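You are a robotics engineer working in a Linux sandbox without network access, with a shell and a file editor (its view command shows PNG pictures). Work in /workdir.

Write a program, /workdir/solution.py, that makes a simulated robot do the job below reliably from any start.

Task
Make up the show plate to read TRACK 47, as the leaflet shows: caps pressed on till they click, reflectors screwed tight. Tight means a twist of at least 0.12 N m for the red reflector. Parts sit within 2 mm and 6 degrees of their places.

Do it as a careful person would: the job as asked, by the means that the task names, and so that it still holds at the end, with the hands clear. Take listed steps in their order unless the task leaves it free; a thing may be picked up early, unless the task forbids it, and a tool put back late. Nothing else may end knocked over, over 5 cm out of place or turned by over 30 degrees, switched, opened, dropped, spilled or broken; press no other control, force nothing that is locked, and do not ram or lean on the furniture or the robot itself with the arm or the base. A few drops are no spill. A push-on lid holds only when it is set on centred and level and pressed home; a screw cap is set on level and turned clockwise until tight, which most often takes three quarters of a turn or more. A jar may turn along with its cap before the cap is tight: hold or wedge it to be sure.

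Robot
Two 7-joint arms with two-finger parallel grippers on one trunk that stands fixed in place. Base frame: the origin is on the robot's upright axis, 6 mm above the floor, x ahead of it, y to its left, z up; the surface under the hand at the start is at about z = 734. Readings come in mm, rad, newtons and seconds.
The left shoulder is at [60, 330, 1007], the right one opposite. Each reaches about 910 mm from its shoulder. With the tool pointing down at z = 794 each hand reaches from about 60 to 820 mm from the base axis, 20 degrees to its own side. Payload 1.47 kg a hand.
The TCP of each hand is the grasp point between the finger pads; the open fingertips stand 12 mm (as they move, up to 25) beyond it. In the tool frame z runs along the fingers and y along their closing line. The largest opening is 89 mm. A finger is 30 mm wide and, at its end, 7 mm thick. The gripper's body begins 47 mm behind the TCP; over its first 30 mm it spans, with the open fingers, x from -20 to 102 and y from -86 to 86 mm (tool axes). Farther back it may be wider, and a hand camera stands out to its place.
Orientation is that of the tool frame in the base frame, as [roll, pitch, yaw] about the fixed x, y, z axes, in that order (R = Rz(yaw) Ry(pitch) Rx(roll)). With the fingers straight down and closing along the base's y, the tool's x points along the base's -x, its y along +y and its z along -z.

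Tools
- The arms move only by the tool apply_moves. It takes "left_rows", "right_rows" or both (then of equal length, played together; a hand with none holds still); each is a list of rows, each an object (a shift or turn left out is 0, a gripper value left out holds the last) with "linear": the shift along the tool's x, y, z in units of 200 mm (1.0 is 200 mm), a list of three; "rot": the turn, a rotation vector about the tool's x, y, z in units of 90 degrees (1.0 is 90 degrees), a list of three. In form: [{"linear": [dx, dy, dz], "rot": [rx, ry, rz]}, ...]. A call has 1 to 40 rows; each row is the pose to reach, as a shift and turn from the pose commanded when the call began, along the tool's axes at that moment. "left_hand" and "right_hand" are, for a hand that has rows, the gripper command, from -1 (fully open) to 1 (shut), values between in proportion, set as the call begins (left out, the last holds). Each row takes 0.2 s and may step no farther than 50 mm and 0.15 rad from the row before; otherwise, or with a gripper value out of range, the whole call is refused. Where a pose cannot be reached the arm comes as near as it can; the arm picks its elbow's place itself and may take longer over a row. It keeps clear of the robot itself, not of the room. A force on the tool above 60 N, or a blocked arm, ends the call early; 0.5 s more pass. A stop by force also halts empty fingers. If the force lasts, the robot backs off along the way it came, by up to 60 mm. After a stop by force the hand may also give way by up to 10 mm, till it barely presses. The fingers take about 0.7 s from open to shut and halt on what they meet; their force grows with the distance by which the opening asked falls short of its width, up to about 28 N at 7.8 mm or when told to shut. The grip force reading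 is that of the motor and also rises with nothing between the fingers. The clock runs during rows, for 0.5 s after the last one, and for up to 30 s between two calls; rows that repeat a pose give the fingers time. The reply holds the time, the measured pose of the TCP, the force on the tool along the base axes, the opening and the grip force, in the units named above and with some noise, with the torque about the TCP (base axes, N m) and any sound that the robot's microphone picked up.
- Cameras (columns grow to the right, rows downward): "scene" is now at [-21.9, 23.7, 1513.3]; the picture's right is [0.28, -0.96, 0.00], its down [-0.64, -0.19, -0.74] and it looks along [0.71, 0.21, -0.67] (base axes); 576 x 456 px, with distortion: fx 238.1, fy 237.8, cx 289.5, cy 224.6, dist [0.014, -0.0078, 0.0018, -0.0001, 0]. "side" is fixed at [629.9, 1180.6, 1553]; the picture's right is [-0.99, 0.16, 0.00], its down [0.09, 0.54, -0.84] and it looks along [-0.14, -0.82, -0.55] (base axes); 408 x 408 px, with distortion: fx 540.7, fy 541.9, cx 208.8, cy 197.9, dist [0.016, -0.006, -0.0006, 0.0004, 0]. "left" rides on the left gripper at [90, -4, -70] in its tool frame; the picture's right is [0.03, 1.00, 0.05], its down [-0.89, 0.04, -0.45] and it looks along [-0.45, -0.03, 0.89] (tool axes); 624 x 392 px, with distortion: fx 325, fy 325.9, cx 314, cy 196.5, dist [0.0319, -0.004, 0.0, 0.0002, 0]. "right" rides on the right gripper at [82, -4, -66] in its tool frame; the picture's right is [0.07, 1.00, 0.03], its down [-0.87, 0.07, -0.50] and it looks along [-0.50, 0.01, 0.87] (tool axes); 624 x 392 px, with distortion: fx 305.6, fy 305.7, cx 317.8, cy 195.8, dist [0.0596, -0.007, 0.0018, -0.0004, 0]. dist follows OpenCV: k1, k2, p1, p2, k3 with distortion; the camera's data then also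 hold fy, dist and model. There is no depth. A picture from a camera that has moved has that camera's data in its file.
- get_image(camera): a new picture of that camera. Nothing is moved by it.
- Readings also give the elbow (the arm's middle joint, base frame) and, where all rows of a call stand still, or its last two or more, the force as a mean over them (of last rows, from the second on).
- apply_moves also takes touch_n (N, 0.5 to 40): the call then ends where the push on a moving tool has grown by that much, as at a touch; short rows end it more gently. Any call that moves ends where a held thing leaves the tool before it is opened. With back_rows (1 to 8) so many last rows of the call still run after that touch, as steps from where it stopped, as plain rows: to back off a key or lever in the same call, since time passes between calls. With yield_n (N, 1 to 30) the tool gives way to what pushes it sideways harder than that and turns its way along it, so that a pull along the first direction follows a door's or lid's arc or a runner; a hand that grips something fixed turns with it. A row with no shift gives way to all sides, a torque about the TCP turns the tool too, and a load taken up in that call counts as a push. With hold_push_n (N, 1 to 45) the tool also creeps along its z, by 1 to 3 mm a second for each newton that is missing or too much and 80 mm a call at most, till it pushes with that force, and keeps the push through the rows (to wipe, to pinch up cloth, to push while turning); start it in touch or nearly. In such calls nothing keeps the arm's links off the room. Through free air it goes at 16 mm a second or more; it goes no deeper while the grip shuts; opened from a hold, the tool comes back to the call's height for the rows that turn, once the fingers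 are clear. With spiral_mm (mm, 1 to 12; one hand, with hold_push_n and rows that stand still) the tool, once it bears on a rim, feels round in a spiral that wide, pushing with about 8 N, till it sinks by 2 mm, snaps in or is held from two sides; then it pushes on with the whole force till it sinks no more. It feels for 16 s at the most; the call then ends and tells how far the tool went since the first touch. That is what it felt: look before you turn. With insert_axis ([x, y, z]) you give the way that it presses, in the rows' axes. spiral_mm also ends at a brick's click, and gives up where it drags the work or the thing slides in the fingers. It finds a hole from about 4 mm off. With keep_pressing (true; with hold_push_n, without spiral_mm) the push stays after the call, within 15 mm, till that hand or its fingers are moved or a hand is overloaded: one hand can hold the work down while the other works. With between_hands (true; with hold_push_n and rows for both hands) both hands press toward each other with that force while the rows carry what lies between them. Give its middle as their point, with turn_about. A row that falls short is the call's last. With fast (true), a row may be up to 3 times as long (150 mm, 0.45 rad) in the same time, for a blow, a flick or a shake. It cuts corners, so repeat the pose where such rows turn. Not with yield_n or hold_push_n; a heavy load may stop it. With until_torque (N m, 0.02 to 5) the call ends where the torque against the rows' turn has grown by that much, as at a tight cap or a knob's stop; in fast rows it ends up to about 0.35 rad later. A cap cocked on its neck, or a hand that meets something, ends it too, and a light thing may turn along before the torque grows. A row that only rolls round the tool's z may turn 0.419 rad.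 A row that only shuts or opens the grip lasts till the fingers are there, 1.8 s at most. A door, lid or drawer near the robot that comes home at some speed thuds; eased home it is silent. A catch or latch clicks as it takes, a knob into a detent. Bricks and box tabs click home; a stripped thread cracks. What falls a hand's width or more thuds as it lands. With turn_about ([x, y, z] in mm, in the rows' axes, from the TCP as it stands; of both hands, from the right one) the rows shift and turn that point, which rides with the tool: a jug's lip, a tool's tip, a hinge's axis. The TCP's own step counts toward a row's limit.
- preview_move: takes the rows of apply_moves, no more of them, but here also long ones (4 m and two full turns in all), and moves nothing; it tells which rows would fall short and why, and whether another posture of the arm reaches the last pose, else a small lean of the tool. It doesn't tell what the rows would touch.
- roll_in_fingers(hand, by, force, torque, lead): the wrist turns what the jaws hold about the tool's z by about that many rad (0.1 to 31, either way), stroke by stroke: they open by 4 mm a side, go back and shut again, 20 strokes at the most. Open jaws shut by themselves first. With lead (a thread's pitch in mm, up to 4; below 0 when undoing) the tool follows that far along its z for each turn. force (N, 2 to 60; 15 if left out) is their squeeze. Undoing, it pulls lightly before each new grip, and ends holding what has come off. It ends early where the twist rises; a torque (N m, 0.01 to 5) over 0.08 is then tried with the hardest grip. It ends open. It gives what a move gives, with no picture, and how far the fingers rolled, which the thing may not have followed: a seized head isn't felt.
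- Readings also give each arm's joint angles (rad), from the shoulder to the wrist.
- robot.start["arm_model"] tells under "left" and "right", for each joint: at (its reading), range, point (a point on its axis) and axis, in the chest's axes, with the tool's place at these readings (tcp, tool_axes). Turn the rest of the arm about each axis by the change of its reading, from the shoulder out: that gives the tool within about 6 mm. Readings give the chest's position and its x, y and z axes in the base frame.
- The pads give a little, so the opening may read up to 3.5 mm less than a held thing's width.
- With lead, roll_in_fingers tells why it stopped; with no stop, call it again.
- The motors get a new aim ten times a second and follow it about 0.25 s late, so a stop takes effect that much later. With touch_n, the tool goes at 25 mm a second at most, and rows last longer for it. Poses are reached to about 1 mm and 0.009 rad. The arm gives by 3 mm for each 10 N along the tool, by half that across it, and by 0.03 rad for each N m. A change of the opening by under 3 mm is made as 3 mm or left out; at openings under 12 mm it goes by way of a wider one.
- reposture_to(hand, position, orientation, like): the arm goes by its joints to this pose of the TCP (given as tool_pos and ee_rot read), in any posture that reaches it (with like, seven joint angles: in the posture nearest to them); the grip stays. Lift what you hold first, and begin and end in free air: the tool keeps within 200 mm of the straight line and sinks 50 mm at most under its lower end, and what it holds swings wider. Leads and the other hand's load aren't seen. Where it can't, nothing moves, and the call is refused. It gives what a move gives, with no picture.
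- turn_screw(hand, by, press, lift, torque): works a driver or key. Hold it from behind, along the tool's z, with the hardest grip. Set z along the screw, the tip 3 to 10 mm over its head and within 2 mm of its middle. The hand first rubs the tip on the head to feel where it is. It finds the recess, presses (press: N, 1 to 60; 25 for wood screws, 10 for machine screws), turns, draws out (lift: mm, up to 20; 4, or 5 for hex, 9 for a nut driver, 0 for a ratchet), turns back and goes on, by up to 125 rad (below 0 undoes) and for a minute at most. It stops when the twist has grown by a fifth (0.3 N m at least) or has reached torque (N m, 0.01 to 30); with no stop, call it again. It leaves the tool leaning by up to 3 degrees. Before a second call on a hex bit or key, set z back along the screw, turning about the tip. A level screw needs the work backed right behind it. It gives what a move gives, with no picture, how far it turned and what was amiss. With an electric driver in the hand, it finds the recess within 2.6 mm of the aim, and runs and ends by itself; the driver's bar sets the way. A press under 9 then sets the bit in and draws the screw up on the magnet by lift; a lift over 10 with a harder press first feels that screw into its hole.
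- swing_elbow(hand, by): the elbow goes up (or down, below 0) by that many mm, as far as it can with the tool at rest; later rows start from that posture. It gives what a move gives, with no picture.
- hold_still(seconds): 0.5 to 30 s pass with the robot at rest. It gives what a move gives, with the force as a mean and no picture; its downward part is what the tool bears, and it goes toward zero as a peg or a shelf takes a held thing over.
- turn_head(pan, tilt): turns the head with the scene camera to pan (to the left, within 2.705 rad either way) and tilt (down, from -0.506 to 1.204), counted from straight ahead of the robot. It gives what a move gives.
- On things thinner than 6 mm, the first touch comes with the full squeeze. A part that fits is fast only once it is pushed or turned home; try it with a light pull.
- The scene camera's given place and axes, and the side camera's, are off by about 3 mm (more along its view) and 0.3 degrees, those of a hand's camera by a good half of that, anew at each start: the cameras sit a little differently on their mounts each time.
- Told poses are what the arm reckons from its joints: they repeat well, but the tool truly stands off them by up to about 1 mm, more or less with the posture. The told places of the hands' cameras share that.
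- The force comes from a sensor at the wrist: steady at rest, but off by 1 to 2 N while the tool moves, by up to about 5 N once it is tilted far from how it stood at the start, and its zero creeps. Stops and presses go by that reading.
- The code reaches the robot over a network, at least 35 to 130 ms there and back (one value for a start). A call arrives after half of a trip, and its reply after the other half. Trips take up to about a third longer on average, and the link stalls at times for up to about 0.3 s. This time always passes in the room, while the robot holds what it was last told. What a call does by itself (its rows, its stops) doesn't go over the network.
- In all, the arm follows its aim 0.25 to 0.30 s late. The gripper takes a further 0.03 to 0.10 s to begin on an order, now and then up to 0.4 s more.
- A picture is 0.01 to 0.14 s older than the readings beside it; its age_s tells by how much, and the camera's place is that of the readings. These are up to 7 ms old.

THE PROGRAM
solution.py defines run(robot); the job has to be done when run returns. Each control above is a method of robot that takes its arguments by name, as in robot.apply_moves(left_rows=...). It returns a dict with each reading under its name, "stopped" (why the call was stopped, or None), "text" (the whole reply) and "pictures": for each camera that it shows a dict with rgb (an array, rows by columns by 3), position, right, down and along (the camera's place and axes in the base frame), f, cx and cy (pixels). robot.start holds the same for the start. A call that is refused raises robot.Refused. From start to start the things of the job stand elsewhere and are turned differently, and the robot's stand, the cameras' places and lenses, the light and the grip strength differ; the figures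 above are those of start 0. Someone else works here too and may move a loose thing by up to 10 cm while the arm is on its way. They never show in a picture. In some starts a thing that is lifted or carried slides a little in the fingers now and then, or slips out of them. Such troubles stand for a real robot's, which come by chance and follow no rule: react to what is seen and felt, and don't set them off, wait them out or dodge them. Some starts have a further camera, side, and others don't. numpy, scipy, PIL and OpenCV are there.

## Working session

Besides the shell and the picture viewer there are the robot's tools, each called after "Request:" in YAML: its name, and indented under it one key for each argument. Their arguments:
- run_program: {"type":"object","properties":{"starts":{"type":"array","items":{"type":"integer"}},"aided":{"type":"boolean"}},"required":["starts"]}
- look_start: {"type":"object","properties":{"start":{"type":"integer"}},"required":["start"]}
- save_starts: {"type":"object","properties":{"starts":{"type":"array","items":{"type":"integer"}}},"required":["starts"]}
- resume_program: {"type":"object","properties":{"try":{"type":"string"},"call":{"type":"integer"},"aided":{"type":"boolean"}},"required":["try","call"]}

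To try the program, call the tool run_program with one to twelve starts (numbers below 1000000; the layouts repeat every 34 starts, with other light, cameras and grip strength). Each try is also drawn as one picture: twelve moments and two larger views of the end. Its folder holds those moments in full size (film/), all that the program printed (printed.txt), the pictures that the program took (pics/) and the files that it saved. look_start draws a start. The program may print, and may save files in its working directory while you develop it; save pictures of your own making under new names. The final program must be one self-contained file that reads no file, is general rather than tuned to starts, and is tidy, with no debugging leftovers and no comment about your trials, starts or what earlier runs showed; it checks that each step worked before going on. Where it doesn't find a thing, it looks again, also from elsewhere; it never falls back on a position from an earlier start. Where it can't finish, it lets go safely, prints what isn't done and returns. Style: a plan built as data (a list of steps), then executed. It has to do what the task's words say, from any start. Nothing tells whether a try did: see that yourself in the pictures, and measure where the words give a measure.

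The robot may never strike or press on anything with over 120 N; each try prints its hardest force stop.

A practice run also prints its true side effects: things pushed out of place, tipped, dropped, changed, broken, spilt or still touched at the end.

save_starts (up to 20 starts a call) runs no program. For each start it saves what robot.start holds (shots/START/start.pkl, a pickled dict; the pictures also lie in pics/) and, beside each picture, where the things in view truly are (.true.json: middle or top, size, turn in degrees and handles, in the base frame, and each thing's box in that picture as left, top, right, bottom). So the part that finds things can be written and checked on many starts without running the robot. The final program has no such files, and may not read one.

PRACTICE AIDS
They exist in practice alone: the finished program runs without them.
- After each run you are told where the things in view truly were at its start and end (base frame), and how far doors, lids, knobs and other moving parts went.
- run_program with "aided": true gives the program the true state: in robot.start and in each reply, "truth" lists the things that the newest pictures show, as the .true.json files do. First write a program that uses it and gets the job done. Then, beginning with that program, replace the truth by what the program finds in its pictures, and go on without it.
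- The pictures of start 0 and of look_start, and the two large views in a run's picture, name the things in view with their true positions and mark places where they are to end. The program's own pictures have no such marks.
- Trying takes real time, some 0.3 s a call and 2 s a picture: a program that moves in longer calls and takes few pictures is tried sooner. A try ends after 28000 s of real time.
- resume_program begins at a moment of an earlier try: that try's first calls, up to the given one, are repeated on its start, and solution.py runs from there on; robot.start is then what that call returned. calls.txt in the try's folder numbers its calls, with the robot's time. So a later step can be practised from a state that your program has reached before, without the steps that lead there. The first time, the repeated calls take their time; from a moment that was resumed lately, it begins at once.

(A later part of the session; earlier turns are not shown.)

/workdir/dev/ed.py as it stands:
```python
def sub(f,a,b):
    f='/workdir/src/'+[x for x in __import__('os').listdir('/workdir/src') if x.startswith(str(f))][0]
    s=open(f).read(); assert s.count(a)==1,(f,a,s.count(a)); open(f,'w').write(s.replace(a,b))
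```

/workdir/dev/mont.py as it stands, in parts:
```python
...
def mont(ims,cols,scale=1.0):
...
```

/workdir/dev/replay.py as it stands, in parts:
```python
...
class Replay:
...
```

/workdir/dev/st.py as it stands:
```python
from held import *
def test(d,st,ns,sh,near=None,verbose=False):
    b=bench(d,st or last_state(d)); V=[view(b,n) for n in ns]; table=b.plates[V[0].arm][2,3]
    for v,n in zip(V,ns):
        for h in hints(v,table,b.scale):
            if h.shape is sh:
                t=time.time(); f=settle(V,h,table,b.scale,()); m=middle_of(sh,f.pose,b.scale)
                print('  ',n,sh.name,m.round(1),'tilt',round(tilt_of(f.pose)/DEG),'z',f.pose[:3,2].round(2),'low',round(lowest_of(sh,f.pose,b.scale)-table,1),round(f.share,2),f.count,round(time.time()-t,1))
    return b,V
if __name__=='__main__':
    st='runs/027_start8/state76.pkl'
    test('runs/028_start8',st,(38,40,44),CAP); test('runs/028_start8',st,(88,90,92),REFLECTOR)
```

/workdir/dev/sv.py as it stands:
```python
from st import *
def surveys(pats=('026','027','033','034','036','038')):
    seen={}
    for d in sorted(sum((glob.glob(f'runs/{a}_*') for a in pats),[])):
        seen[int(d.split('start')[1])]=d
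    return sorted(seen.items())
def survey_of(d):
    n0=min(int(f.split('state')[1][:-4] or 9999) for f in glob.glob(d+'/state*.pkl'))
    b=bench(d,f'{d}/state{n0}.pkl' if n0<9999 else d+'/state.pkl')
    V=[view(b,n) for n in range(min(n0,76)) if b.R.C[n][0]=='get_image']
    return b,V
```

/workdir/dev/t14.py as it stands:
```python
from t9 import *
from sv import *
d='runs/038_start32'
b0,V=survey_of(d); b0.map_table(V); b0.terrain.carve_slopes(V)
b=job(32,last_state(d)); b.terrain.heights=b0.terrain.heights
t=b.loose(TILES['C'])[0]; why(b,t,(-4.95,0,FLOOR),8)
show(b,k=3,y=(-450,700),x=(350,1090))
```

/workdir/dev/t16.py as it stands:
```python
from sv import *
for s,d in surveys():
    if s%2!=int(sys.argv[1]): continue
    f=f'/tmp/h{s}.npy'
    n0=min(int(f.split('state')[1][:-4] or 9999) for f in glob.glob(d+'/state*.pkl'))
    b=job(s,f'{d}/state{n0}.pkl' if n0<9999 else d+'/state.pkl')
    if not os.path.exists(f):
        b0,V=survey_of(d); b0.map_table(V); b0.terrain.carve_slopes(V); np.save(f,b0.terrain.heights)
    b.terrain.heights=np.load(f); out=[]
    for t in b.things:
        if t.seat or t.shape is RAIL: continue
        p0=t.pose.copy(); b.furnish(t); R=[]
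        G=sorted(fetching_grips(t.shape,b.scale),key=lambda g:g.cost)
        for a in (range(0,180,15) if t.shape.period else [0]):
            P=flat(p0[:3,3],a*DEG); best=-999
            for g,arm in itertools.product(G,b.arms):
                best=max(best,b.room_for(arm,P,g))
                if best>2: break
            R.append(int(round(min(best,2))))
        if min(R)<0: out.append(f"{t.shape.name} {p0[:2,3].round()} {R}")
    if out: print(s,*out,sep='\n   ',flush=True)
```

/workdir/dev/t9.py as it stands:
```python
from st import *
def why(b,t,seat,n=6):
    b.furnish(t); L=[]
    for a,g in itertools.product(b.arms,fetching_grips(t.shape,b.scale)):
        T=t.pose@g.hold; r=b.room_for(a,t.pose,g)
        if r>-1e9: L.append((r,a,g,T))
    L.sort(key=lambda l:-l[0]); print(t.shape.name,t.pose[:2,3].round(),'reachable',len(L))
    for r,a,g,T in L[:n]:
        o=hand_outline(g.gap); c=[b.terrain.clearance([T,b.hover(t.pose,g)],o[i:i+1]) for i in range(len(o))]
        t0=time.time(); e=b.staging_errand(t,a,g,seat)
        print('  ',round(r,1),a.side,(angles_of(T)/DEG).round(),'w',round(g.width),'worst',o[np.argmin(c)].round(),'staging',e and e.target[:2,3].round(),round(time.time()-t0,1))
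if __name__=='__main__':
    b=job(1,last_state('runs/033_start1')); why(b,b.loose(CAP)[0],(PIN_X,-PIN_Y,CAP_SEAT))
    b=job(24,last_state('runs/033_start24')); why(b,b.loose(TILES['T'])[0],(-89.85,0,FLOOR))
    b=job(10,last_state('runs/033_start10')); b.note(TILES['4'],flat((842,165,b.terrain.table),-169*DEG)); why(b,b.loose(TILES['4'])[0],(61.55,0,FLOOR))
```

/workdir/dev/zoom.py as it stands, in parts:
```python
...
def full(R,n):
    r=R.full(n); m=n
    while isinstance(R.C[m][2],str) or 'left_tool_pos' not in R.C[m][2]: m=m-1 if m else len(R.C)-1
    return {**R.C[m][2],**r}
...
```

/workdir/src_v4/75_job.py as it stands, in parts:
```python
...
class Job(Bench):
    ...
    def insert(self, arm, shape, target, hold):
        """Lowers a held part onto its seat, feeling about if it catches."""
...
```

Request:
run_program:
  starts: [100,98,92,93,78,101]
  aided: true

```text
start 100: the program ran to its end; ended at 387 s after 219 calls; force stops 0; side effects: none; picture: runs/046_start100/film.png
truly, at the start (base frame, mm): letter t tile middle [406.0, 74.0, 741.0], turned 65.0 degrees; letter r tile middle [638.0, 184.0, 741.0], turned 84.0 degrees; letter a tile middle [712.0, 7.0, 741.0], turned 67.0 degrees; letter c tile middle [876.0, 259.0, 741.0], turned 57.0 degrees; letter k tile middle [772.0, 303.0, 741.0], turned -29.0 degrees; figure four tile middle [706.0, -174.0, 741.0], turned -173.0 degrees; figure seven tile middle [454.0, 208.0, 741.0], turned -171.0 degrees; clamp rail middle [448.0, -25.0, 742.0], turned -108.0 degrees; clamp rail middle [772.0, -49.0, 742.0], turned -83.0 degrees; black push cap middle [507.0, -176.0, 742.0], turned -21.0 degrees; black push cap middle [643.0, -339.0, 742.0], turned 0.0 degrees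; black push cap middle [695.0, -379.0, 742.0], turned 128.0 degrees; black push cap middle [652.0, -196.0, 742.0], turned 49.0 degrees; red reflector middle [558.0, -347.0, 745.0], turned 73.0 degrees; red reflector middle [758.0, -256.0, 745.0], turned 105.0 degrees; figure one tile middle [532.0, 217.0, 741.0], turned -141.0 degrees
truly, at the end (base frame, mm): letter t tile middle [597.0, 38.0, 748.0], turned -91.0 degrees; letter r tile middle [596.0, 11.0, 748.0], turned -91.0 degrees; letter a tile middle [595.0, -17.0, 748.0], turned -91.0 degrees; letter c tile middle [878.0, 286.0, 741.0], turned 64.0 degrees; letter k tile middle [772.0, 303.0, 741.0], turned -29.0 degrees; figure four tile middle [706.0, -174.0, 741.0], turned -173.0 degrees; figure seven tile middle [454.0, 208.0, 741.0], turned -171.0 degrees; clamp rail middle [448.0, -25.0, 742.0], turned -108.0 degrees; clamp rail middle [772.0, -49.0, 742.0], turned -83.0 degrees; black push cap middle [507.0, -176.0, 742.0], turned -21.0 degrees; black push cap middle [643.0, -339.0, 742.0], turned 0.0 degrees; black push cap middle [695.0, -379.0, 742.0], turned 128.0 degrees; black push cap middle [652.0, -196.0, 742.0], turned 49.0 degrees; red reflector middle [558.0, -347.0, 745.0], turned 73.0 degrees; red reflector middle [758.0, -256.0, 745.0], turned 105.0 degrees; purple bolt pot middle [534.0, 393.0, 768.0], turned -70.0 degrees
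Once more, since the left fingers shut to 21 mm, not 25.
Once more, since the left fingers shut to 21 mm, not 25.
Stopped, since neither hand can get at the tile C. Not done: lay tile C in its pocket; lay tile K in its pocket; lay tile 4 in its pocket; lay tile 7 in its pocket; check the tiles; lay the top clamp rail over its pins; lay the bottom clamp rail over its pins; check the rails; press the top left cap on; press the bottom left cap on; press the top right cap on; press the bottom right cap on; screw the left reflector tight; screw the right reflector tight.

start 98: the program ran to its end; ended at 1207 s after 677 calls; force stops 0; side effects: none; picture: runs/046_start98/film.png
truly, at the start (base frame, mm): letter t tile middle [626.0, 436.0, 751.0], turned 97.0 degrees; letter r tile middle [339.0, 321.0, 751.0], turned -89.0 degrees; letter a tile middle [759.0, 358.0, 751.0], turned 23.0 degrees; letter c tile middle [709.0, 316.0, 751.0], turned -168.0 degrees; letter k tile middle [418.0, 290.0, 751.0], turned -64.0 degrees; figure four tile middle [518.0, 193.0, 751.0], turned 113.0 degrees; figure seven tile middle [716.0, 407.0, 751.0], turned 138.0 degrees; clamp rail middle [691.0, 146.0, 751.0], turned 102.0 degrees; clamp rail middle [809.0, 23.0, 751.0], turned -93.0 degrees; black push cap middle [455.0, -192.0, 752.0], turned -33.0 degrees; black push cap middle [742.0, -262.0, 752.0], turned 77.0 degrees; black push cap middle [493.0, 151.0, 752.0], turned 130.0 degrees; black push cap middle [545.0, -134.0, 752.0], turned -2.0 degrees; red reflector middle [685.0, -200.0, 754.0], turned 31.0 degrees; red reflector middle [429.0, 67.0, 754.0], turned 57.0 degrees; purple bolt pot middle [505.0, 506.0, 774.0], turned -158.0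 degrees
truly, at the end (base frame, mm): letter t tile middle [608.0, 140.0, 757.0], turned -86.0 degrees; letter r tile middle [610.0, 113.0, 757.0], turned -86.0 degrees; letter a tile middle [612.0, 86.0, 757.0], turned -85.0 degrees; letter c tile middle [614.0, 58.0, 757.0], turned -86.0 degrees; letter k tile middle [616.0, 31.0, 757.0], turned -85.0 degrees; figure four tile middle [619.0, -6.0, 757.0], turned -85.0 degrees; figure seven tile middle [621.0, -34.0, 757.0], turned -86.0 degrees; clamp rail middle [644.0, 56.0, 760.0], turned 95.0 degrees; clamp rail middle [584.0, 51.0, 760.0], turned -86.0 degrees; black push cap middle [651.0, -20.0, 772.0], turned -28.0 degrees; black push cap middle [590.0, -25.0, 772.0], turned 82.0 degrees; black push cap middle [638.0, 131.0, 772.0], turned 134.0 degrees; black push cap middle [578.0, 126.0, 772.0], turned -87.0 degrees; red reflector middle [624.0, -63.0, 769.0], turned 136.0 degrees; red reflector middle [605.0, 169.0, 769.0], turned 163.0 degrees; figure one tile middle [580.0, 271.0, 751.0], turned -110.0 degrees
Once more, since something is in the fingers' way.
Done: the plate reads TRACK 47.

start 92: the program ran to its end; ended at 1189 s after 642 calls; force stops 0; side effects: none; picture: runs/046_start92/film.png
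truly, at the start (base frame, mm): letter t tile middle [851.0, 68.0, 736.0], turned 50.0 degrees; letter r tile middle [710.0, 27.0, 736.0], turned 137.0 degrees; letter a tile middle [498.0, 293.0, 736.0], turned -22.0 degrees; letter c tile middle [650.0, 70.0, 736.0], turned -57.0 degrees; letter k tile middle [760.0, 127.0, 736.0], turned 87.0 degrees; figure four tile middle [479.0, 185.0, 736.0], turned 122.0 degrees; figure seven tile middle [619.0, 309.0, 736.0], turned 79.0 degrees; clamp rail middle [653.0, -107.0, 736.0], turned -85.0 degrees; clamp rail middle [711.0, -144.0, 736.0], turned 95.0 degrees; black push cap middle [436.0, -256.0, 737.0], turned -93.0 degrees; black push cap middle [521.0, -351.0, 737.0], turned 102.0 degrees; black push cap middle [414.0, -207.0, 737.0], turned -75.0 degrees; black push cap middle [567.0, -316.0, 737.0], turned -95.0 degrees; red reflector middle [485.0, -289.0, 739.0], turned 179.0 degrees; red reflector middle [441.0, -141.0, 739.0], turned -13.0 degrees; figure one tile middle [503.0, 120.0, 736.0], turned -76.0 degrees
truly, at the end (base frame, mm): letter t tile middle [574.0, -20.0, 743.0], turned -92.0 degrees; letter r tile middle [573.0, -48.0, 743.0], turned -92.0 degrees; letter a tile middle [572.0, -76.0, 743.0], turned -92.0 degrees; letter c tile middle [571.0, -104.0, 743.0], turned -92.0 degrees; letter k tile middle [570.0, -132.0, 743.0], turned -92.0 degrees; figure four tile middle [568.0, -170.0, 743.0], turned -92.0 degrees; figure seven tile middle [567.0, -198.0, 743.0], turned -92.0 degrees; clamp rail middle [539.0, -108.0, 746.0], turned -92.0 degrees; clamp rail middle [602.0, -110.0, 746.0], turned 88.0 degrees; black push cap middle [536.0, -185.0, 758.0], turned -95.0 degrees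; black push cap middle [605.0, -33.0, 758.0], turned 144.0 degrees; black push cap middle [598.0, -188.0, 758.0], turned -77.0 degrees; black push cap middle [543.0, -30.0, 758.0], turned -53.0 degrees; red reflector middle [566.0, -228.0, 754.0], turned 94.0 degrees; red reflector middle [575.0, 10.0, 754.0], turned -98.0 degrees; purple bolt pot middle [552.0, 359.0, 761.0], turned -119.0 degrees
Done: the plate reads TRACK 47.

start 93: the program ran to its end; ended at 1348 s after 741 calls; force stops 0; side effects: none; picture: runs/046_start93/film.png
truly, at the start (base frame, mm): letter t tile middle [872.0, 251.0, 754.0], turned -1.0 degrees; letter r tile middle [724.0, 116.0, 754.0], turned -55.0 degrees; letter a tile middle [448.0, 24.0, 754.0], turned 5.0 degrees; letter c tile middle [530.0, -93.0, 754.0], turned 21.0 degrees; letter k tile middle [774.0, 166.0, 754.0], turned 93.0 degrees; figure four tile middle [650.0, 170.0, 754.0], turned -72.0 degrees; figure seven tile middle [365.0, 216.0, 754.0], turned 179.0 degrees; clamp rail middle [741.0, -112.0, 754.0], turned -106.0 degrees; clamp rail middle [805.0, -70.0, 754.0], turned 94.0 degrees; black push cap middle [683.0, -232.0, 755.0], turned -158.0 degrees; black push cap middle [774.0, -280.0, 755.0], turned 159.0 degrees; black push cap middle [493.0, -196.0, 755.0], turned 155.0 degrees; black push cap middle [752.0, -405.0, 755.0], turned -152.0 degrees; red reflector middle [714.0, -325.0, 757.0], turned -177.0 degrees; red reflector middle [475.0, -31.0, 757.0], turned 119.0 degrees; figure one tile middle [540.0, 140.0, 754.0], turned -69.0 degrees
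truly, at the end (base frame, mm): letter t tile middle [619.0, 21.0, 760.0], turned -84.0 degrees; letter r tile middle [621.0, -6.0, 760.0], turned -84.0 degrees; letter a tile middle [624.0, -33.0, 760.0], turned -84.0 degrees; letter c tile middle [627.0, -60.0, 760.0], turned -84.0 degrees; letter k tile middle [629.0, -86.0, 760.0], turned -84.0 degrees; figure four tile middle [633.0, -122.0, 760.0], turned -84.0 degrees; figure seven tile middle [635.0, -149.0, 760.0], turned -84.0 degrees; clamp rail middle [657.0, -61.0, 763.0], turned -84.0 degrees; clamp rail middle [597.0, -67.0, 763.0], turned 96.0 degrees; red reflector middle [638.0, -178.0, 771.0], turned 1.0 degrees; red reflector middle [616.0, 49.0, 771.0], turned -63.0 degrees; blue bolt pot middle [566.0, 370.0, 776.0], turned 140.0 degrees; purple bolt pot middle [510.0, 420.0, 776.0], turned -141.0 degrees; letter p tile middle [605.0, 310.0, 754.0], turned -109.0 degrees; figure one tile middle [540.0, 140.0, 754.0], turned -69.0 degrees; gold bolt pot middle [491.0, 497.0, 776.0], turned 49.0 degrees
Once more, since the part slipped from the right hand.
Done: the plate reads TRACK 47.

start 78: the program ran to its end; ended at 1171 s after 638 calls; force stops 0; side effects: none; picture: runs/046_start78/film.png
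truly, at the start (base frame, mm): letter t tile middle [683.0, 71.0, 750.0], turned 15.0 degrees; letter r tile middle [421.0, 205.0, 750.0], turned 60.0 degrees; letter a tile middle [439.0, -49.0, 750.0], turned -3.0 degrees; letter c tile middle [682.0, 160.0, 750.0], turned -67.0 degrees; letter k tile middle [513.0, -138.0, 750.0], turned 2.0 degrees; figure four tile middle [854.0, 221.0, 750.0], turned -169.0 degrees; figure seven tile middle [763.0, 188.0, 750.0], turned -45.0 degrees; clamp rail middle [742.0, -103.0, 750.0], turned -103.0 degrees; clamp rail middle [690.0, -419.0, 750.0], turned 71.0 degrees; black push cap middle [509.0, -324.0, 751.0], turned 55.0 degrees; black push cap middle [622.0, -491.0, 751.0], turned 3.0 degrees; black push cap middle [571.0, -459.0, 751.0], turned -140.0 degrees; black push cap middle [747.0, -264.0, 751.0], turned 4.0 degrees; red reflector middle [451.0, -179.0, 754.0], turned -128.0 degrees; red reflector middle [649.0, -318.0, 754.0], turned 32.0 degrees; figure one tile middle [550.0, 153.0, 750.0], turned -147.0 degrees
truly, at the end (base frame, mm): letter t tile middle [617.0, -13.0, 757.0], turned -88.0 degrees; letter r tile middle [618.0, -41.0, 757.0], turned -88.0 degrees; letter a tile middle [618.0, -69.0, 757.0], turned -89.0 degrees; letter c tile middle [619.0, -98.0, 757.0], turned -88.0 degrees; letter k tile middle [620.0, -126.0, 757.0], turned -88.0 degrees; figure four tile middle [622.0, -164.0, 757.0], turned -88.0 degrees; figure seven tile middle [622.0, -192.0, 757.0], turned -88.0 degrees; clamp rail middle [588.0, -103.0, 760.0], turned -88.0 degrees; clamp rail middle [651.0, -101.0, 760.0], turned 92.0 degrees; black push cap middle [591.0, -182.0, 772.0], turned 57.0 degrees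; black push cap middle [648.0, -24.0, 772.0], turned 50.0 degrees; black push cap middle [586.0, -26.0, 772.0], turned -93.0 degrees; black push cap middle [653.0, -180.0, 772.0], turned 6.0 degrees; red reflector middle [616.0, 17.0, 768.0], turned 83.0 degrees; red reflector middle [623.0, -223.0, 768.0], turned -118.0 degrees; purple bolt pot middle [575.0, 336.0, 775.0], turned -168.0 degrees
Done: the plate reads TRACK 47.

start 101: the program ran to its end; ended at 1159 s after 629 calls; force stops 0; side effects: none; picture: runs/046_start101/film.png
truly, at the start (base frame, mm): letter t tile middle [484.0, 116.0, 752.0], turned -45.0 degrees; letter r tile middle [830.0, 275.0, 752.0], turned -159.0 degrees; letter a tile middle [749.0, 45.0, 752.0], turned -46.0 degrees; letter c tile middle [574.0, 117.0, 752.0], turned -87.0 degrees; letter k tile middle [868.0, 150.0, 752.0], turned 75.0 degrees; figure four tile middle [700.0, 176.0, 752.0], turned 122.0 degrees; figure seven tile middle [495.0, -92.0, 752.0], turned -16.0 degrees; clamp rail middle [726.0, -189.0, 753.0], turned 86.0 degrees; clamp rail middle [777.0, -117.0, 753.0], turned -90.0 degrees; black push cap middle [641.0, -321.0, 753.0], turned 167.0 degrees; black push cap middle [698.0, -327.0, 753.0], turned 83.0 degrees; black push cap middle [426.0, -288.0, 753.0], turned 145.0 degrees; red reflector middle [634.0, -371.0, 756.0], turned 157.0 degrees; red reflector middle [573.0, -384.0, 756.0], turned 136.0 degrees; figure one tile middle [591.0, 192.0, 752.0], turned -84.0 degrees; show plate back middle [634.0, -80.0, 763.0], turned -96.0 degrees
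truly, at the end (base frame, mm): letter t tile middle [644.0, 10.0, 759.0], turned -96.0 degrees; letter r tile middle [641.0, -18.0, 759.0], turned -96.0 degrees; letter a tile middle [638.0, -47.0, 759.0], turned -96.0 degrees; letter c tile middle [635.0, -75.0, 759.0], turned -96.0 degrees; letter k tile middle [632.0, -104.0, 759.0], turned -96.0 degrees; figure four tile middle [627.0, -142.0, 759.0], turned -96.0 degrees; figure seven tile middle [624.0, -170.0, 759.0], turned -96.0 degrees; clamp rail middle [666.0, -84.0, 763.0], turned 84.0 degrees; clamp rail middle [603.0, -77.0, 763.0], turned -96.0 degrees; black push cap middle [657.0, -162.0, 775.0], turned 116.0 degrees; black push cap middle [674.0, -5.0, 775.0], turned 122.0 degrees; black push cap middle [611.0, 2.0, 775.0], turned -177.0 degrees; red reflector middle [621.0, -201.0, 771.0], turned 74.0 degrees; red reflector middle [647.0, 41.0, 771.0], turned 52.0 degrees; purple bolt pot middle [609.0, 413.0, 774.0], turned -99.0 degrees; figure one tile middle [591.0, 192.0, 752.0], turned -84.0 degrees
Done: the plate reads TRACK 47.
```

```bash
cd /workdir; awk '/== tile C/,0' runs/046_start100/log.txt | grep -v "repos" | cut -c1-160 | grep -A13 "= take" | grep -v "^--" | head -34; awk '/== tile C/,0' runs/046_start100/log.txt | grep -B2 "sight" | grep pic | tr -dc '0-9\n' | tr '\n' ' '; dev/T 046_start100 "letter c"
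```

```text
 = take tile C left STAGE [876.58 261.32 737.01] [ 0.  0. 57.] grip [120. -40. -11.] [-5.  1. 32.] -> [505.95 128.05 737.41] [ -0.2   0.  179.2]
   #181 306.8 apply l 18 {'left_hand': -0.19} [837.2, 248.2, 811.4] F[0.4, 0.3, 0.3] Tz-0.02 w52.8 q3=198.1 
   #182 pic
     true letter c tile [876.0, 259.0, 741.0] yaw 57.0 tilt 0 in tool [-15.7   2.4  79.5]
  sight9 tile 0.97 [-1.74  0.29  0.02] [ 0.  0. -0.] at [875.4 260.  737. ]
   #183 308.0 apply l 2  [835.9, 247.4, 811.5] F[0.7, 0.7, 0.3] Tz-0.05 w52.8 q3=197.1 
   #184 310.8 apply l 11 {'touch_n': 2.5} [871.7, 255.6, 772.7] F[0.4, 0.8, 0.3] Tz-0.06 w52.8 q3=219.9 
   #185 312.9 apply l 14 {'touch_n': 2.5} [871.8, 255.6, 767.7] F[0.7, 0.3, 0.7] Tz0.0 w52.8 q3=220.9 row 7: touch
   #186 313.9 apply l 2  [872.0, 255.6, 767.6] F[-0.2, 0.7, 2.9] Tz-0.04 w52.8 q3=220.9 
  gap[touch_table] tile -0.37
   #187 pic
     true letter c tile [876.0, 259.0, 741.0] yaw 57.0 tilt 0 in tool [-14.1   0.8  23.1]
  sight1 tile 0.81 [-0.1  0.1  0.1] [ 0.  0. -0.] at [875.2 260.  736.8]
   #188 315.0 apply l 2  [870.8, 255.9, 768.2] F[0.9, 0.4, 0.2] Tz-0.02 w52.8 q3=219.9 
 = take tile C left STAGE [874.56 276.73 736.56] [ 0.   0.  67.7] grip [ 90. -24. -11.] [-4. 11. 33.] -> [503.51 -47.3  736.94] [ 0.2 -0.  -0.8]
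   #201 345.9 apply l 22 {'left_hand': 0.29} [841.7, 275.7, 812.1] F[0.4, 0.2, 0.4] Tz-0.01 w32.0 q3=309.0 
   #202 pic
     true letter c tile [874.0, 275.0, 741.0] yaw 68.0 tilt 0 in tool [-1.6  3.7 78. ]
  sight9 tile 0.93 [-0.55  0.14  0.03] [ 0.   0.  -0.1] at [874.2 276.3 737. ]
   #203 347.1 apply l 2  [841.6, 275.7, 811.9] F[0.5, 0.1, 0.4] Tz0.0 w32.0 q3=308.1 
   #204 349.3 apply l 8 {'touch_n': 2.5} [862.3, 276.7, 778.4] F[0.2, 0.4, 0.6] Tz-0.01 w32.0 q3=307.9 
   #205 351.7 apply l 9 {'touch_n': 2.5} [861.9, 276.7, 770.0] F[0.3, 0.4, 0.2] Tz-0.02 w32.0 q3=307.8 
  gap[take] tile -0.15
   #206 pic
     true letter c tile [874.0, 275.0, 741.0] yaw 68.0 tilt 0 in tool [-1.1  3.2 31.3]
  sight1 tile 0.75 [-0.03 -0.24  0.04] [ 0.   0.  -0.4] at [874.4 276.2 737.1]
   #207 352.9 apply l 2  [861.9, 276.8, 770.1] F[0.5, 0.4, 0.4] Tz-0.02 w32.0 q3=309.0 
   #208 354.8 apply l 3 {'left_hand': 0.53} [862.2, 276.2, 770.9] F[0.3, 0.6, 3.1] Tz-0.03 w20.8 q3=308.1 
182 187 202 206 #4 (876, 259, 741) 0; #196 (874, 275, 741) 0; #214 (878, 286, 741) 0; 
```

```bash
cd /workdir && grep "#189 \|#190 \|#191 " runs/046_start100/log.txt | cut -c1-140; cat > dev/t21.py <<'E'
from st import *
d='runs/046_start100'; R=Replay(d); ims=[]
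for n in (182,187,202,206):
    r=R.full(n); p=r['pictures']['left']; ims.append(np.ascontiguousarray(p['rgb'][...,::-1]))
cv2.imwrite('dev/m1.png',mont(ims,2,0.9))
E
python dev/t21.py
```

```text
   #189 316.6 apply l 3 {'left_hand': 0.53} [871.7, 255.6, 771.7] F[-0.1, 0.5, 3.9] Tz-0.05 w21.2 q3=219.0 
   #190 318.1 apply l 3 {'left_hand': -0.19} [871.4, 255.8, 768.5] F[0.7, 0.2, 0.6] Tz-0.01 w53.2 q3=220.0 
   #191 320.1 apply l 7  [835.3, 246.8, 810.8] F[0.4, 0.1, 0.6] Tz0.0 w53.2 q3=198.2 
```

View /workdir/dev/m1.png

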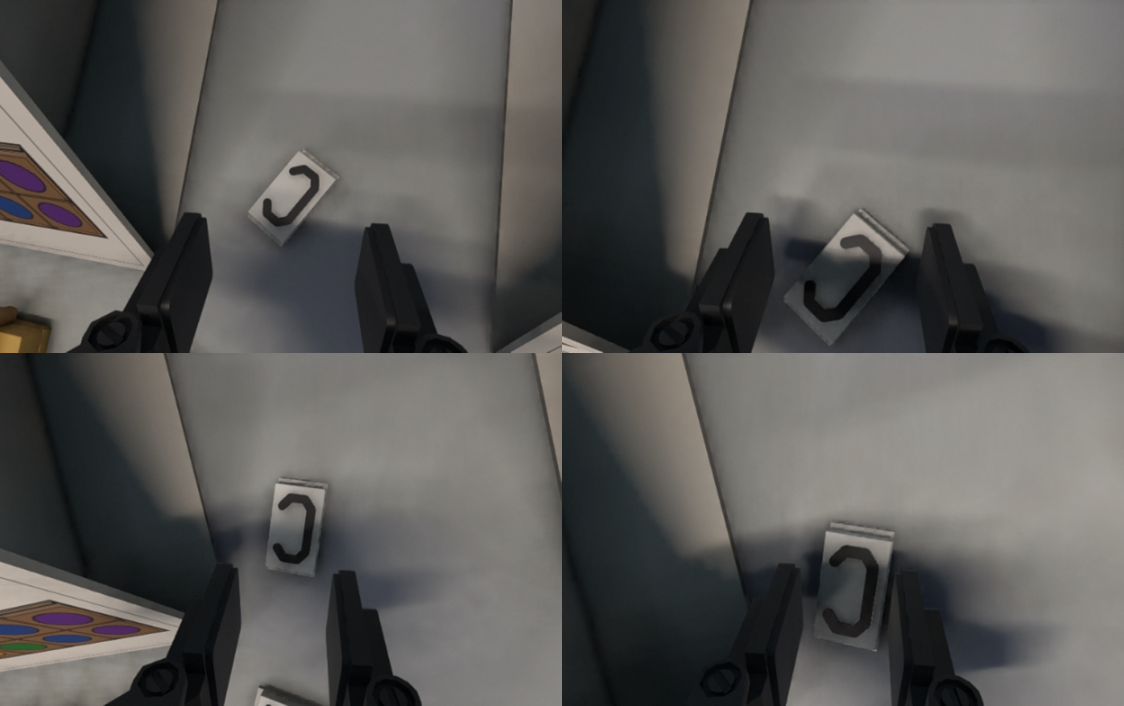

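```bash
cd /workdir && grep -h "STAGE" runs/03[468]*/log.txt runs/046*/log.txt | sed 's/.*take \(.*\) STAGE.*grip \(\[[^]]*\]\).*/\1 \2/' | awk '$0 !~ / -?0\.\]$/' | tr -s ' ' | head -20; cat > /tmp/e.py <<'E'
import sys; sys.path.insert(0,'/workdir/dev')
from ed import sub
sub(60,'''if height + abs(roll) * (width + 7) < shape.height - 2.5]''','''if height + abs(roll) * (width + slack / 2 + 7) < shape.height - 3.9]''')
sub(60,'''[0, -6, 6, -11, 11, -16, 16]''','''[0, -6, 6, -8, 8, -11, 11, -16, 16]''')
sub(60,'''(0, 0), 7 + 0.7 * abs(skew))
                 for skew in (-15, 15, -30, 30)]''','''(0, y), 7 + 0.7 * abs(skew))
                 for skew in (-15, 15, -30, 30) for y in (-6, 6)]''')
E
python /tmp/e.py; python dev/t14.py | head -7; time (OMP_NUM_THREADS=1 python dev/t16.py 0 > /tmp/a0.txt 2>&1 &  OMP_NUM_THREADS=1 python dev/t16.py 1 > /tmp/a1.txt 2>&1; wait); cat /tmp/a0.txt /tmp/a1.txt | cut -c1-100 | paste - - | head -12
```

```text
rail left [ 0. -0. 6.]
cap right [ 0. 32. 16.]
rail right [ 0. -0. 6.]
rail left [ 0. -0. 6.]
rail right [ 0. -0. 6.]
rail left [ 0. 8. -6.]
cap left [-90. -43. 180.]
cap left [ -90. -79. -180.]
tile K left [-90. 24. -6.]
tile 4 left [-90. 24. 11.]
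rail right [ 0. -16. 11.]
rail right [ 0. -16. 11.]
rail left [ 0. 16. 11.]
rail right [ 0. -8. 6.]
tile C left [120. -40. -11.]
tile C left [ 90. -24. -11.]
rail right [ 0. -8. 6.]
tile T left [ 90. -40. 6.]
rail right [ 0. -16. 11.]
rail right [ -0. -24. 11.]
tile C [875. 261.] reachable 80
   -4.0 left [162. -32.  -6.] w 25 worst [-22. -63. -40.   7.] staging [505. 128.] 0.0
   -4.0 left [177. -32.  -6.] w 25 worst [ 11. -68. -40.   7.] staging [505. 128.] 0.0
   -7.0 left [147. -32.  -8.] w 25 worst [-22. -58. -40.   7.] staging [505. 128.] 0.0
   -7.0 left [-33.  32.   8.] w 25 worst [ 22.  58. -40.   7.] staging [505. 128.] 0.0
   -7.0 left [147. -24.  -8.] w 25 worst [-22. -58. -40.   7.] staging [503. -47.] 0.0
   -7.0 left [-33.  24.   8.] w 25 worst [ 11.  58. -40.   7.] staging [503. -47.] 0.0
8	   tile 7 [812. 302.] [2, 2, 2, 2, 2, 2, 2, 2, 2, -1, 2, 2]
10	   tile 4 [854. 220.] [1, 2, 2, -2, 2, 2, 2, 2, 2, 2, 2, 2]
14	   cap [693. 456.] [-12]
22	   tile 4 [862. 141.] [-5, 0, 2, 2, 2, 2, 2, 2, -2, -5, 2, 2]
24	   tile T [849.  68.] [-21, 0, 2, 2, 2, 2, -2, -14, -25, -1, -5, -14]
30	   tile 1 [831.  42.] [1, -2, -8, -2, 1, 1, 2, 1, -2, -5, -11, -5]
32	   tile C [875. 261.] [-7, 2, 2, -7, 1, 2, 2, 2, 2, 2, 2, -12]
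17	   tile 1 [ 852. -217.] [-11, -7, -2, 0, 2, 2, 2, 2, 2, 2, -2, -2]
25	   tile T [871. 251.] [-4, -10, -18, -4, 2, 2, 2, 2, 0, -5, -8, -11]
   tile A [973. 468.] [-999, -999, -999, -999, -999, -999, -999, -999, -999, -999, -999, -999]	33
   tile R [830. 275.] [2, -4, 2, 2, 0, 2, 2, 2, 2, 2, 2, 2]	
real	0m51.686s
user	1m40.851s
sys	0m1.061s
```

```bash
cd /workdir; ls runs/046_start100/*.pkl; grep "== tile C" runs/046_start100/log.txt; n=$(grep "== tile C" runs/046_start100/log.txt | awk '{print $NF}'); dev/R 046_start100 $n 4 1
```

```text
runs/046_start100/calls.pkl
runs/046_start100/state102.pkl
runs/046_start100/state137.pkl
runs/046_start100/state179.pkl
runs/046_start100/state191.pkl
runs/046_start100/state210.pkl
runs/046_start100/state79.pkl
== tile C (-4.95, 0, 6.1) call 179
1862 solution.py
```

Request:
resume_program:
  try: "046_start100"
  call: 179
  aided: true

```text
start 100: the program ran to its end; ended at 479 s after 95 calls; force stops 0; side effects: none; picture: runs/047_start100/film.png
truly, at the start (base frame, mm): letter t tile middle [406.0, 74.0, 741.0], turned 65.0 degrees; letter r tile middle [638.0, 184.0, 741.0], turned 84.0 degrees; letter a tile middle [712.0, 7.0, 741.0], turned 67.0 degrees; letter c tile middle [876.0, 259.0, 741.0], turned 57.0 degrees; letter k tile middle [772.0, 303.0, 741.0], turned -29.0 degrees; figure four tile middle [706.0, -174.0, 741.0], turned -173.0 degrees; figure seven tile middle [454.0, 208.0, 741.0], turned -171.0 degrees; clamp rail middle [448.0, -25.0, 742.0], turned -108.0 degrees; clamp rail middle [772.0, -49.0, 742.0], turned -83.0 degrees; black push cap middle [507.0, -176.0, 742.0], turned -21.0 degrees; black push cap middle [643.0, -339.0, 742.0], turned 0.0 degrees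; black push cap middle [695.0, -379.0, 742.0], turned 128.0 degrees; black push cap middle [652.0, -196.0, 742.0], turned 49.0 degrees; red reflector middle [558.0, -347.0, 745.0], turned 73.0 degrees; red reflector middle [758.0, -256.0, 745.0], turned 105.0 degrees; figure one tile middle [532.0, 217.0, 741.0], turned -141.0 degrees
truly, at the end (base frame, mm): letter t tile middle [597.0, 38.0, 748.0], turned -91.0 degrees; letter r tile middle [596.0, 11.0, 748.0], turned -91.0 degrees; letter a tile middle [596.0, -17.0, 748.0], turned -91.0 degrees; letter c tile middle [595.0, -45.0, 748.0], turned -90.0 degrees; letter k tile middle [772.0, 303.0, 741.0], turned -29.0 degrees; figure four tile middle [706.0, -174.0, 741.0], turned -173.0 degrees; figure seven tile middle [454.0, 208.0, 741.0], turned -171.0 degrees; clamp rail middle [448.0, -25.0, 742.0], turned -108.0 degrees; clamp rail middle [772.0, -49.0, 742.0], turned -83.0 degrees; black push cap middle [507.0, -176.0, 742.0], turned -21.0 degrees; black push cap middle [643.0, -339.0, 742.0], turned 0.0 degrees; black push cap middle [695.0, -379.0, 742.0], turned 128.0 degrees; black push cap middle [652.0, -196.0, 742.0], turned 49.0 degrees; red reflector middle [558.0, -347.0, 745.0], turned 73.0 degrees; red reflector middle [758.0, -256.0, 745.0], turned 105.0 degrees; purple bolt pot middle [534.0, 393.0, 768.0], turned -70.0 degrees
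Once more, since the left fingers shut to 29 mm, not 25.
Once more, since the left fingers shut to 30 mm, not 25.
Once more, since the left hand finds no free way.
Done: the plate reads TRACK 47.
```

```bash
cd /workdir && d=$(ls -d runs/*_start100 | tail -1); echo $d; grep -v "repos\|pic$" $d/log.txt | cut -c1-150 | head -24
```

```text
runs/047_start100
== tile C (-4.95, 0, 6.1) call 1
 = take tile C left STAGE [876.58 261.32 737.01] [ 0.  0. 57.] grip [120. -32.  -6.] [-3.  6. 32.] -> [505.95 128.05 737.41] [ -0.2   0.  179.2]
   #3 307.3 apply l 17 {'left_hand': -0.19} [844.1, 258.4, 810.1] F[0.1, 0.5, 0.5] Tz-0.04 w52.8 q3=222.9 
     true letter c tile [876.0, 259.0, 741.0] yaw 57.0 tilt 0 in tool [-9.5  5.6 75.3]
  sight9 tile 0.97 [-1.44  0.27  0.07] [ 0.   0.  -0.1] at [875.6 260.3 737.1]
   #5 308.5 apply l 2  [842.5, 257.4, 810.7] F[0.7, 0.7, 0.7] Tz-0.05 w52.8 q3=221.9 
   #6 311.0 apply l 9 {'touch_n': 2.5} [869.2, 261.3, 776.8] F[0.6, -0.1, 0.4] Tz0.01 w53.2 q3=240.9 
   #7 313.4 apply l 9 {'touch_n': 2.5} [868.9, 261.2, 768.3] F[0.4, 0.4, 0.3] Tz-0.03 w52.8 q3=241.1 
  gap[take] tile -0.35
     true letter c tile [876.0, 259.0, 741.0] yaw 57.0 tilt 0 in tool [-8.3  4.6 26.7]
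  sight1 tile 0.81 [0.05 0.01 0.12] [ 0.   0.  -0.2] at [875.6 260.3 737.2]
   #9 314.6 apply l 2  [868.9, 261.2, 768.5] F[0.5, 0.3, 0.6] Tz-0.02 w52.8 q3=241.1 
   #10 316.0 apply l 3 {'left_hand': 0.53} [869.4, 261.4, 770.0] F[0.5, 0.4, 2.7] Tz-0.01 w29.2 q3=241.0 
!! TROUBLE the left fingers shut to 29 mm, not 25
   #11 317.9 apply l 3 {'left_hand': -0.19} [869.3, 261.4, 768.9] F[0.6, 0.2, 0.6] Tz-0.01 w53.2 q3=240.9 
   #12 319.7 apply l 6  [842.8, 258.3, 810.4] F[0.7, 0.4, 0.2] Tz-0.03 w53.2 q3=219.9 
  >look_about [876. 260. 737.]
   #13 321.5 apply l 5  [748.5, 257.6, 876.6] F[0.2, 0.6, 0.5] Tz-0.05 w53.2 q3=205.0 
   #15 329.9 apply l 29  [800.9, 287.9, 883.4] F[0.6, 0.3, 0.4] Tz-0.01 w53.2 q3=318.0 
   #17 334.0 apply l 17  [788.7, 267.7, 881.9] F[0.4, 0.4, 0.5] Tz-0.01 w53.2 q3=293.0 
   #19 338.1 apply l 17  [797.5, 245.7, 883.9] F[0.5, 0.1, 0.7] Tz0.0 w53.2 q3=263.0 
  settle tile C [877.25 261.99 736.69] [ 0.   0.  68.8] low -0.3 share 1.00/533
  settle tile C [844.15 156.79 772.84] [-49.9  48.4  12.2] low 14.5 share 0.67/164
  settle tile C [844.7  148.64 751.12] [142.2  55.9  15.6] low -8.7 share 0.64/176
```

```bash
cd /workdir && W=150 dev/E 047_start100 | grep "take\|TROUBLE" | grep -v gap; dev/T 047_start100 "letter c"; grep -B6 "no free way" runs/047_start100/log.txt | cut -c1-140; grep "'left_hand': 0.53" runs/047_start100/log.txt | cut -c1-130
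```

```text
 = take tile C left STAGE [876.58 261.32 737.01] [0. 0. 57.] grip [120. -32. -6.] [-3. 6. 32.] -> [505.95 128.05 737.41] [-0.2 0. 179.2]
!! TROUBLE the left fingers shut to 29 mm, not 25
 = take tile C left STAGE [877.25 261.99 736.69] [0. 0. 68.8] grip [120. -40. -6.] [-4. -4. 31.] -> [505.95 128.05 737.41] [-0.2 0. 179.2]
!! TROUBLE the left fingers shut to 30 mm, not 25
 = take tile C left STAGE [874.12 262.22 736.47] [0. 0. 79.1] grip [-75. 32. 6.] [-3. 7. 32.] -> [387.02 -16.45 736.92] [-0.2 0. 179.2]
!! TROUBLE the left hand finds no free way
 = take tile C left STAGE [874.55 261.92 736.18] [0. 0. 79.2] grip [90. -32. -8.] [-3. 13. 32.] -> [505.95 128.05 737.41] [0.2 -0. -0.8]
 = take tile C left final [505.95 128.05 737.41] [0.2 -0. -0.8] grip [180. -0. 0.] [3. 0. 28.] -> [596.12 -43.78 742.96] [0. 0.2 -90.8]
#1 (876, 259, 741) 0; #16 (877, 261, 741) 0; #39 (874, 261, 741) 0; #73 (506, 126, 741) 0; #84 (596, -44, 784) 0; #86 (596, -44, 764) 0; #93 (595, -45, 748) 0; 
  settle tile C [845.4  147.97 751.47] [148.3  58.2  18.1] low -7.1 share 0.63/174
  settle tile C [847.8  350.61 788.61] [-177.3    9.8  129.8] low 38.6 share 0.24/202
  settle tile C [869.82 331.14 776.39] [-163.7   69.2  -41.3] low 22.1 share 0.61/151
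  settle tile C [874.12 262.22 736.47] [ 0.   0.  79.1] low -0.5 share 1.00/542
 = found [('tile C', '[874.12 262.22 736.47] [ 0.   0.  79.1]')]
 = take tile C left STAGE [874.12 262.22 736.47] [ 0.   0.  79.1] grip [-75.  32.   6.] [-3.  7. 32.] -> [387.02 -16.45 736.92] [ -0.2   0. 
!! TROUBLE the left hand finds no free way
   #10 316.0 apply l 3 {'left_hand': 0.53} [869.4, 261.4, 770.0] F[0.5, 0.4, 2.7] Tz-0.01 w29.2 q3=241.0 
   #29 355.0 apply l 3 {'left_hand': 0.53} [878.8, 255.5, 769.5] F[0.4, 0.2, 2.6] Tz0.0 w30.0 q3=249.1 
   #61 420.1 apply l 3 {'left_hand': 0.53} [859.7, 260.8, 768.4] F[0.5, 0.0, 0.4] Tz0.01 w25.2 q3=299.8 
```

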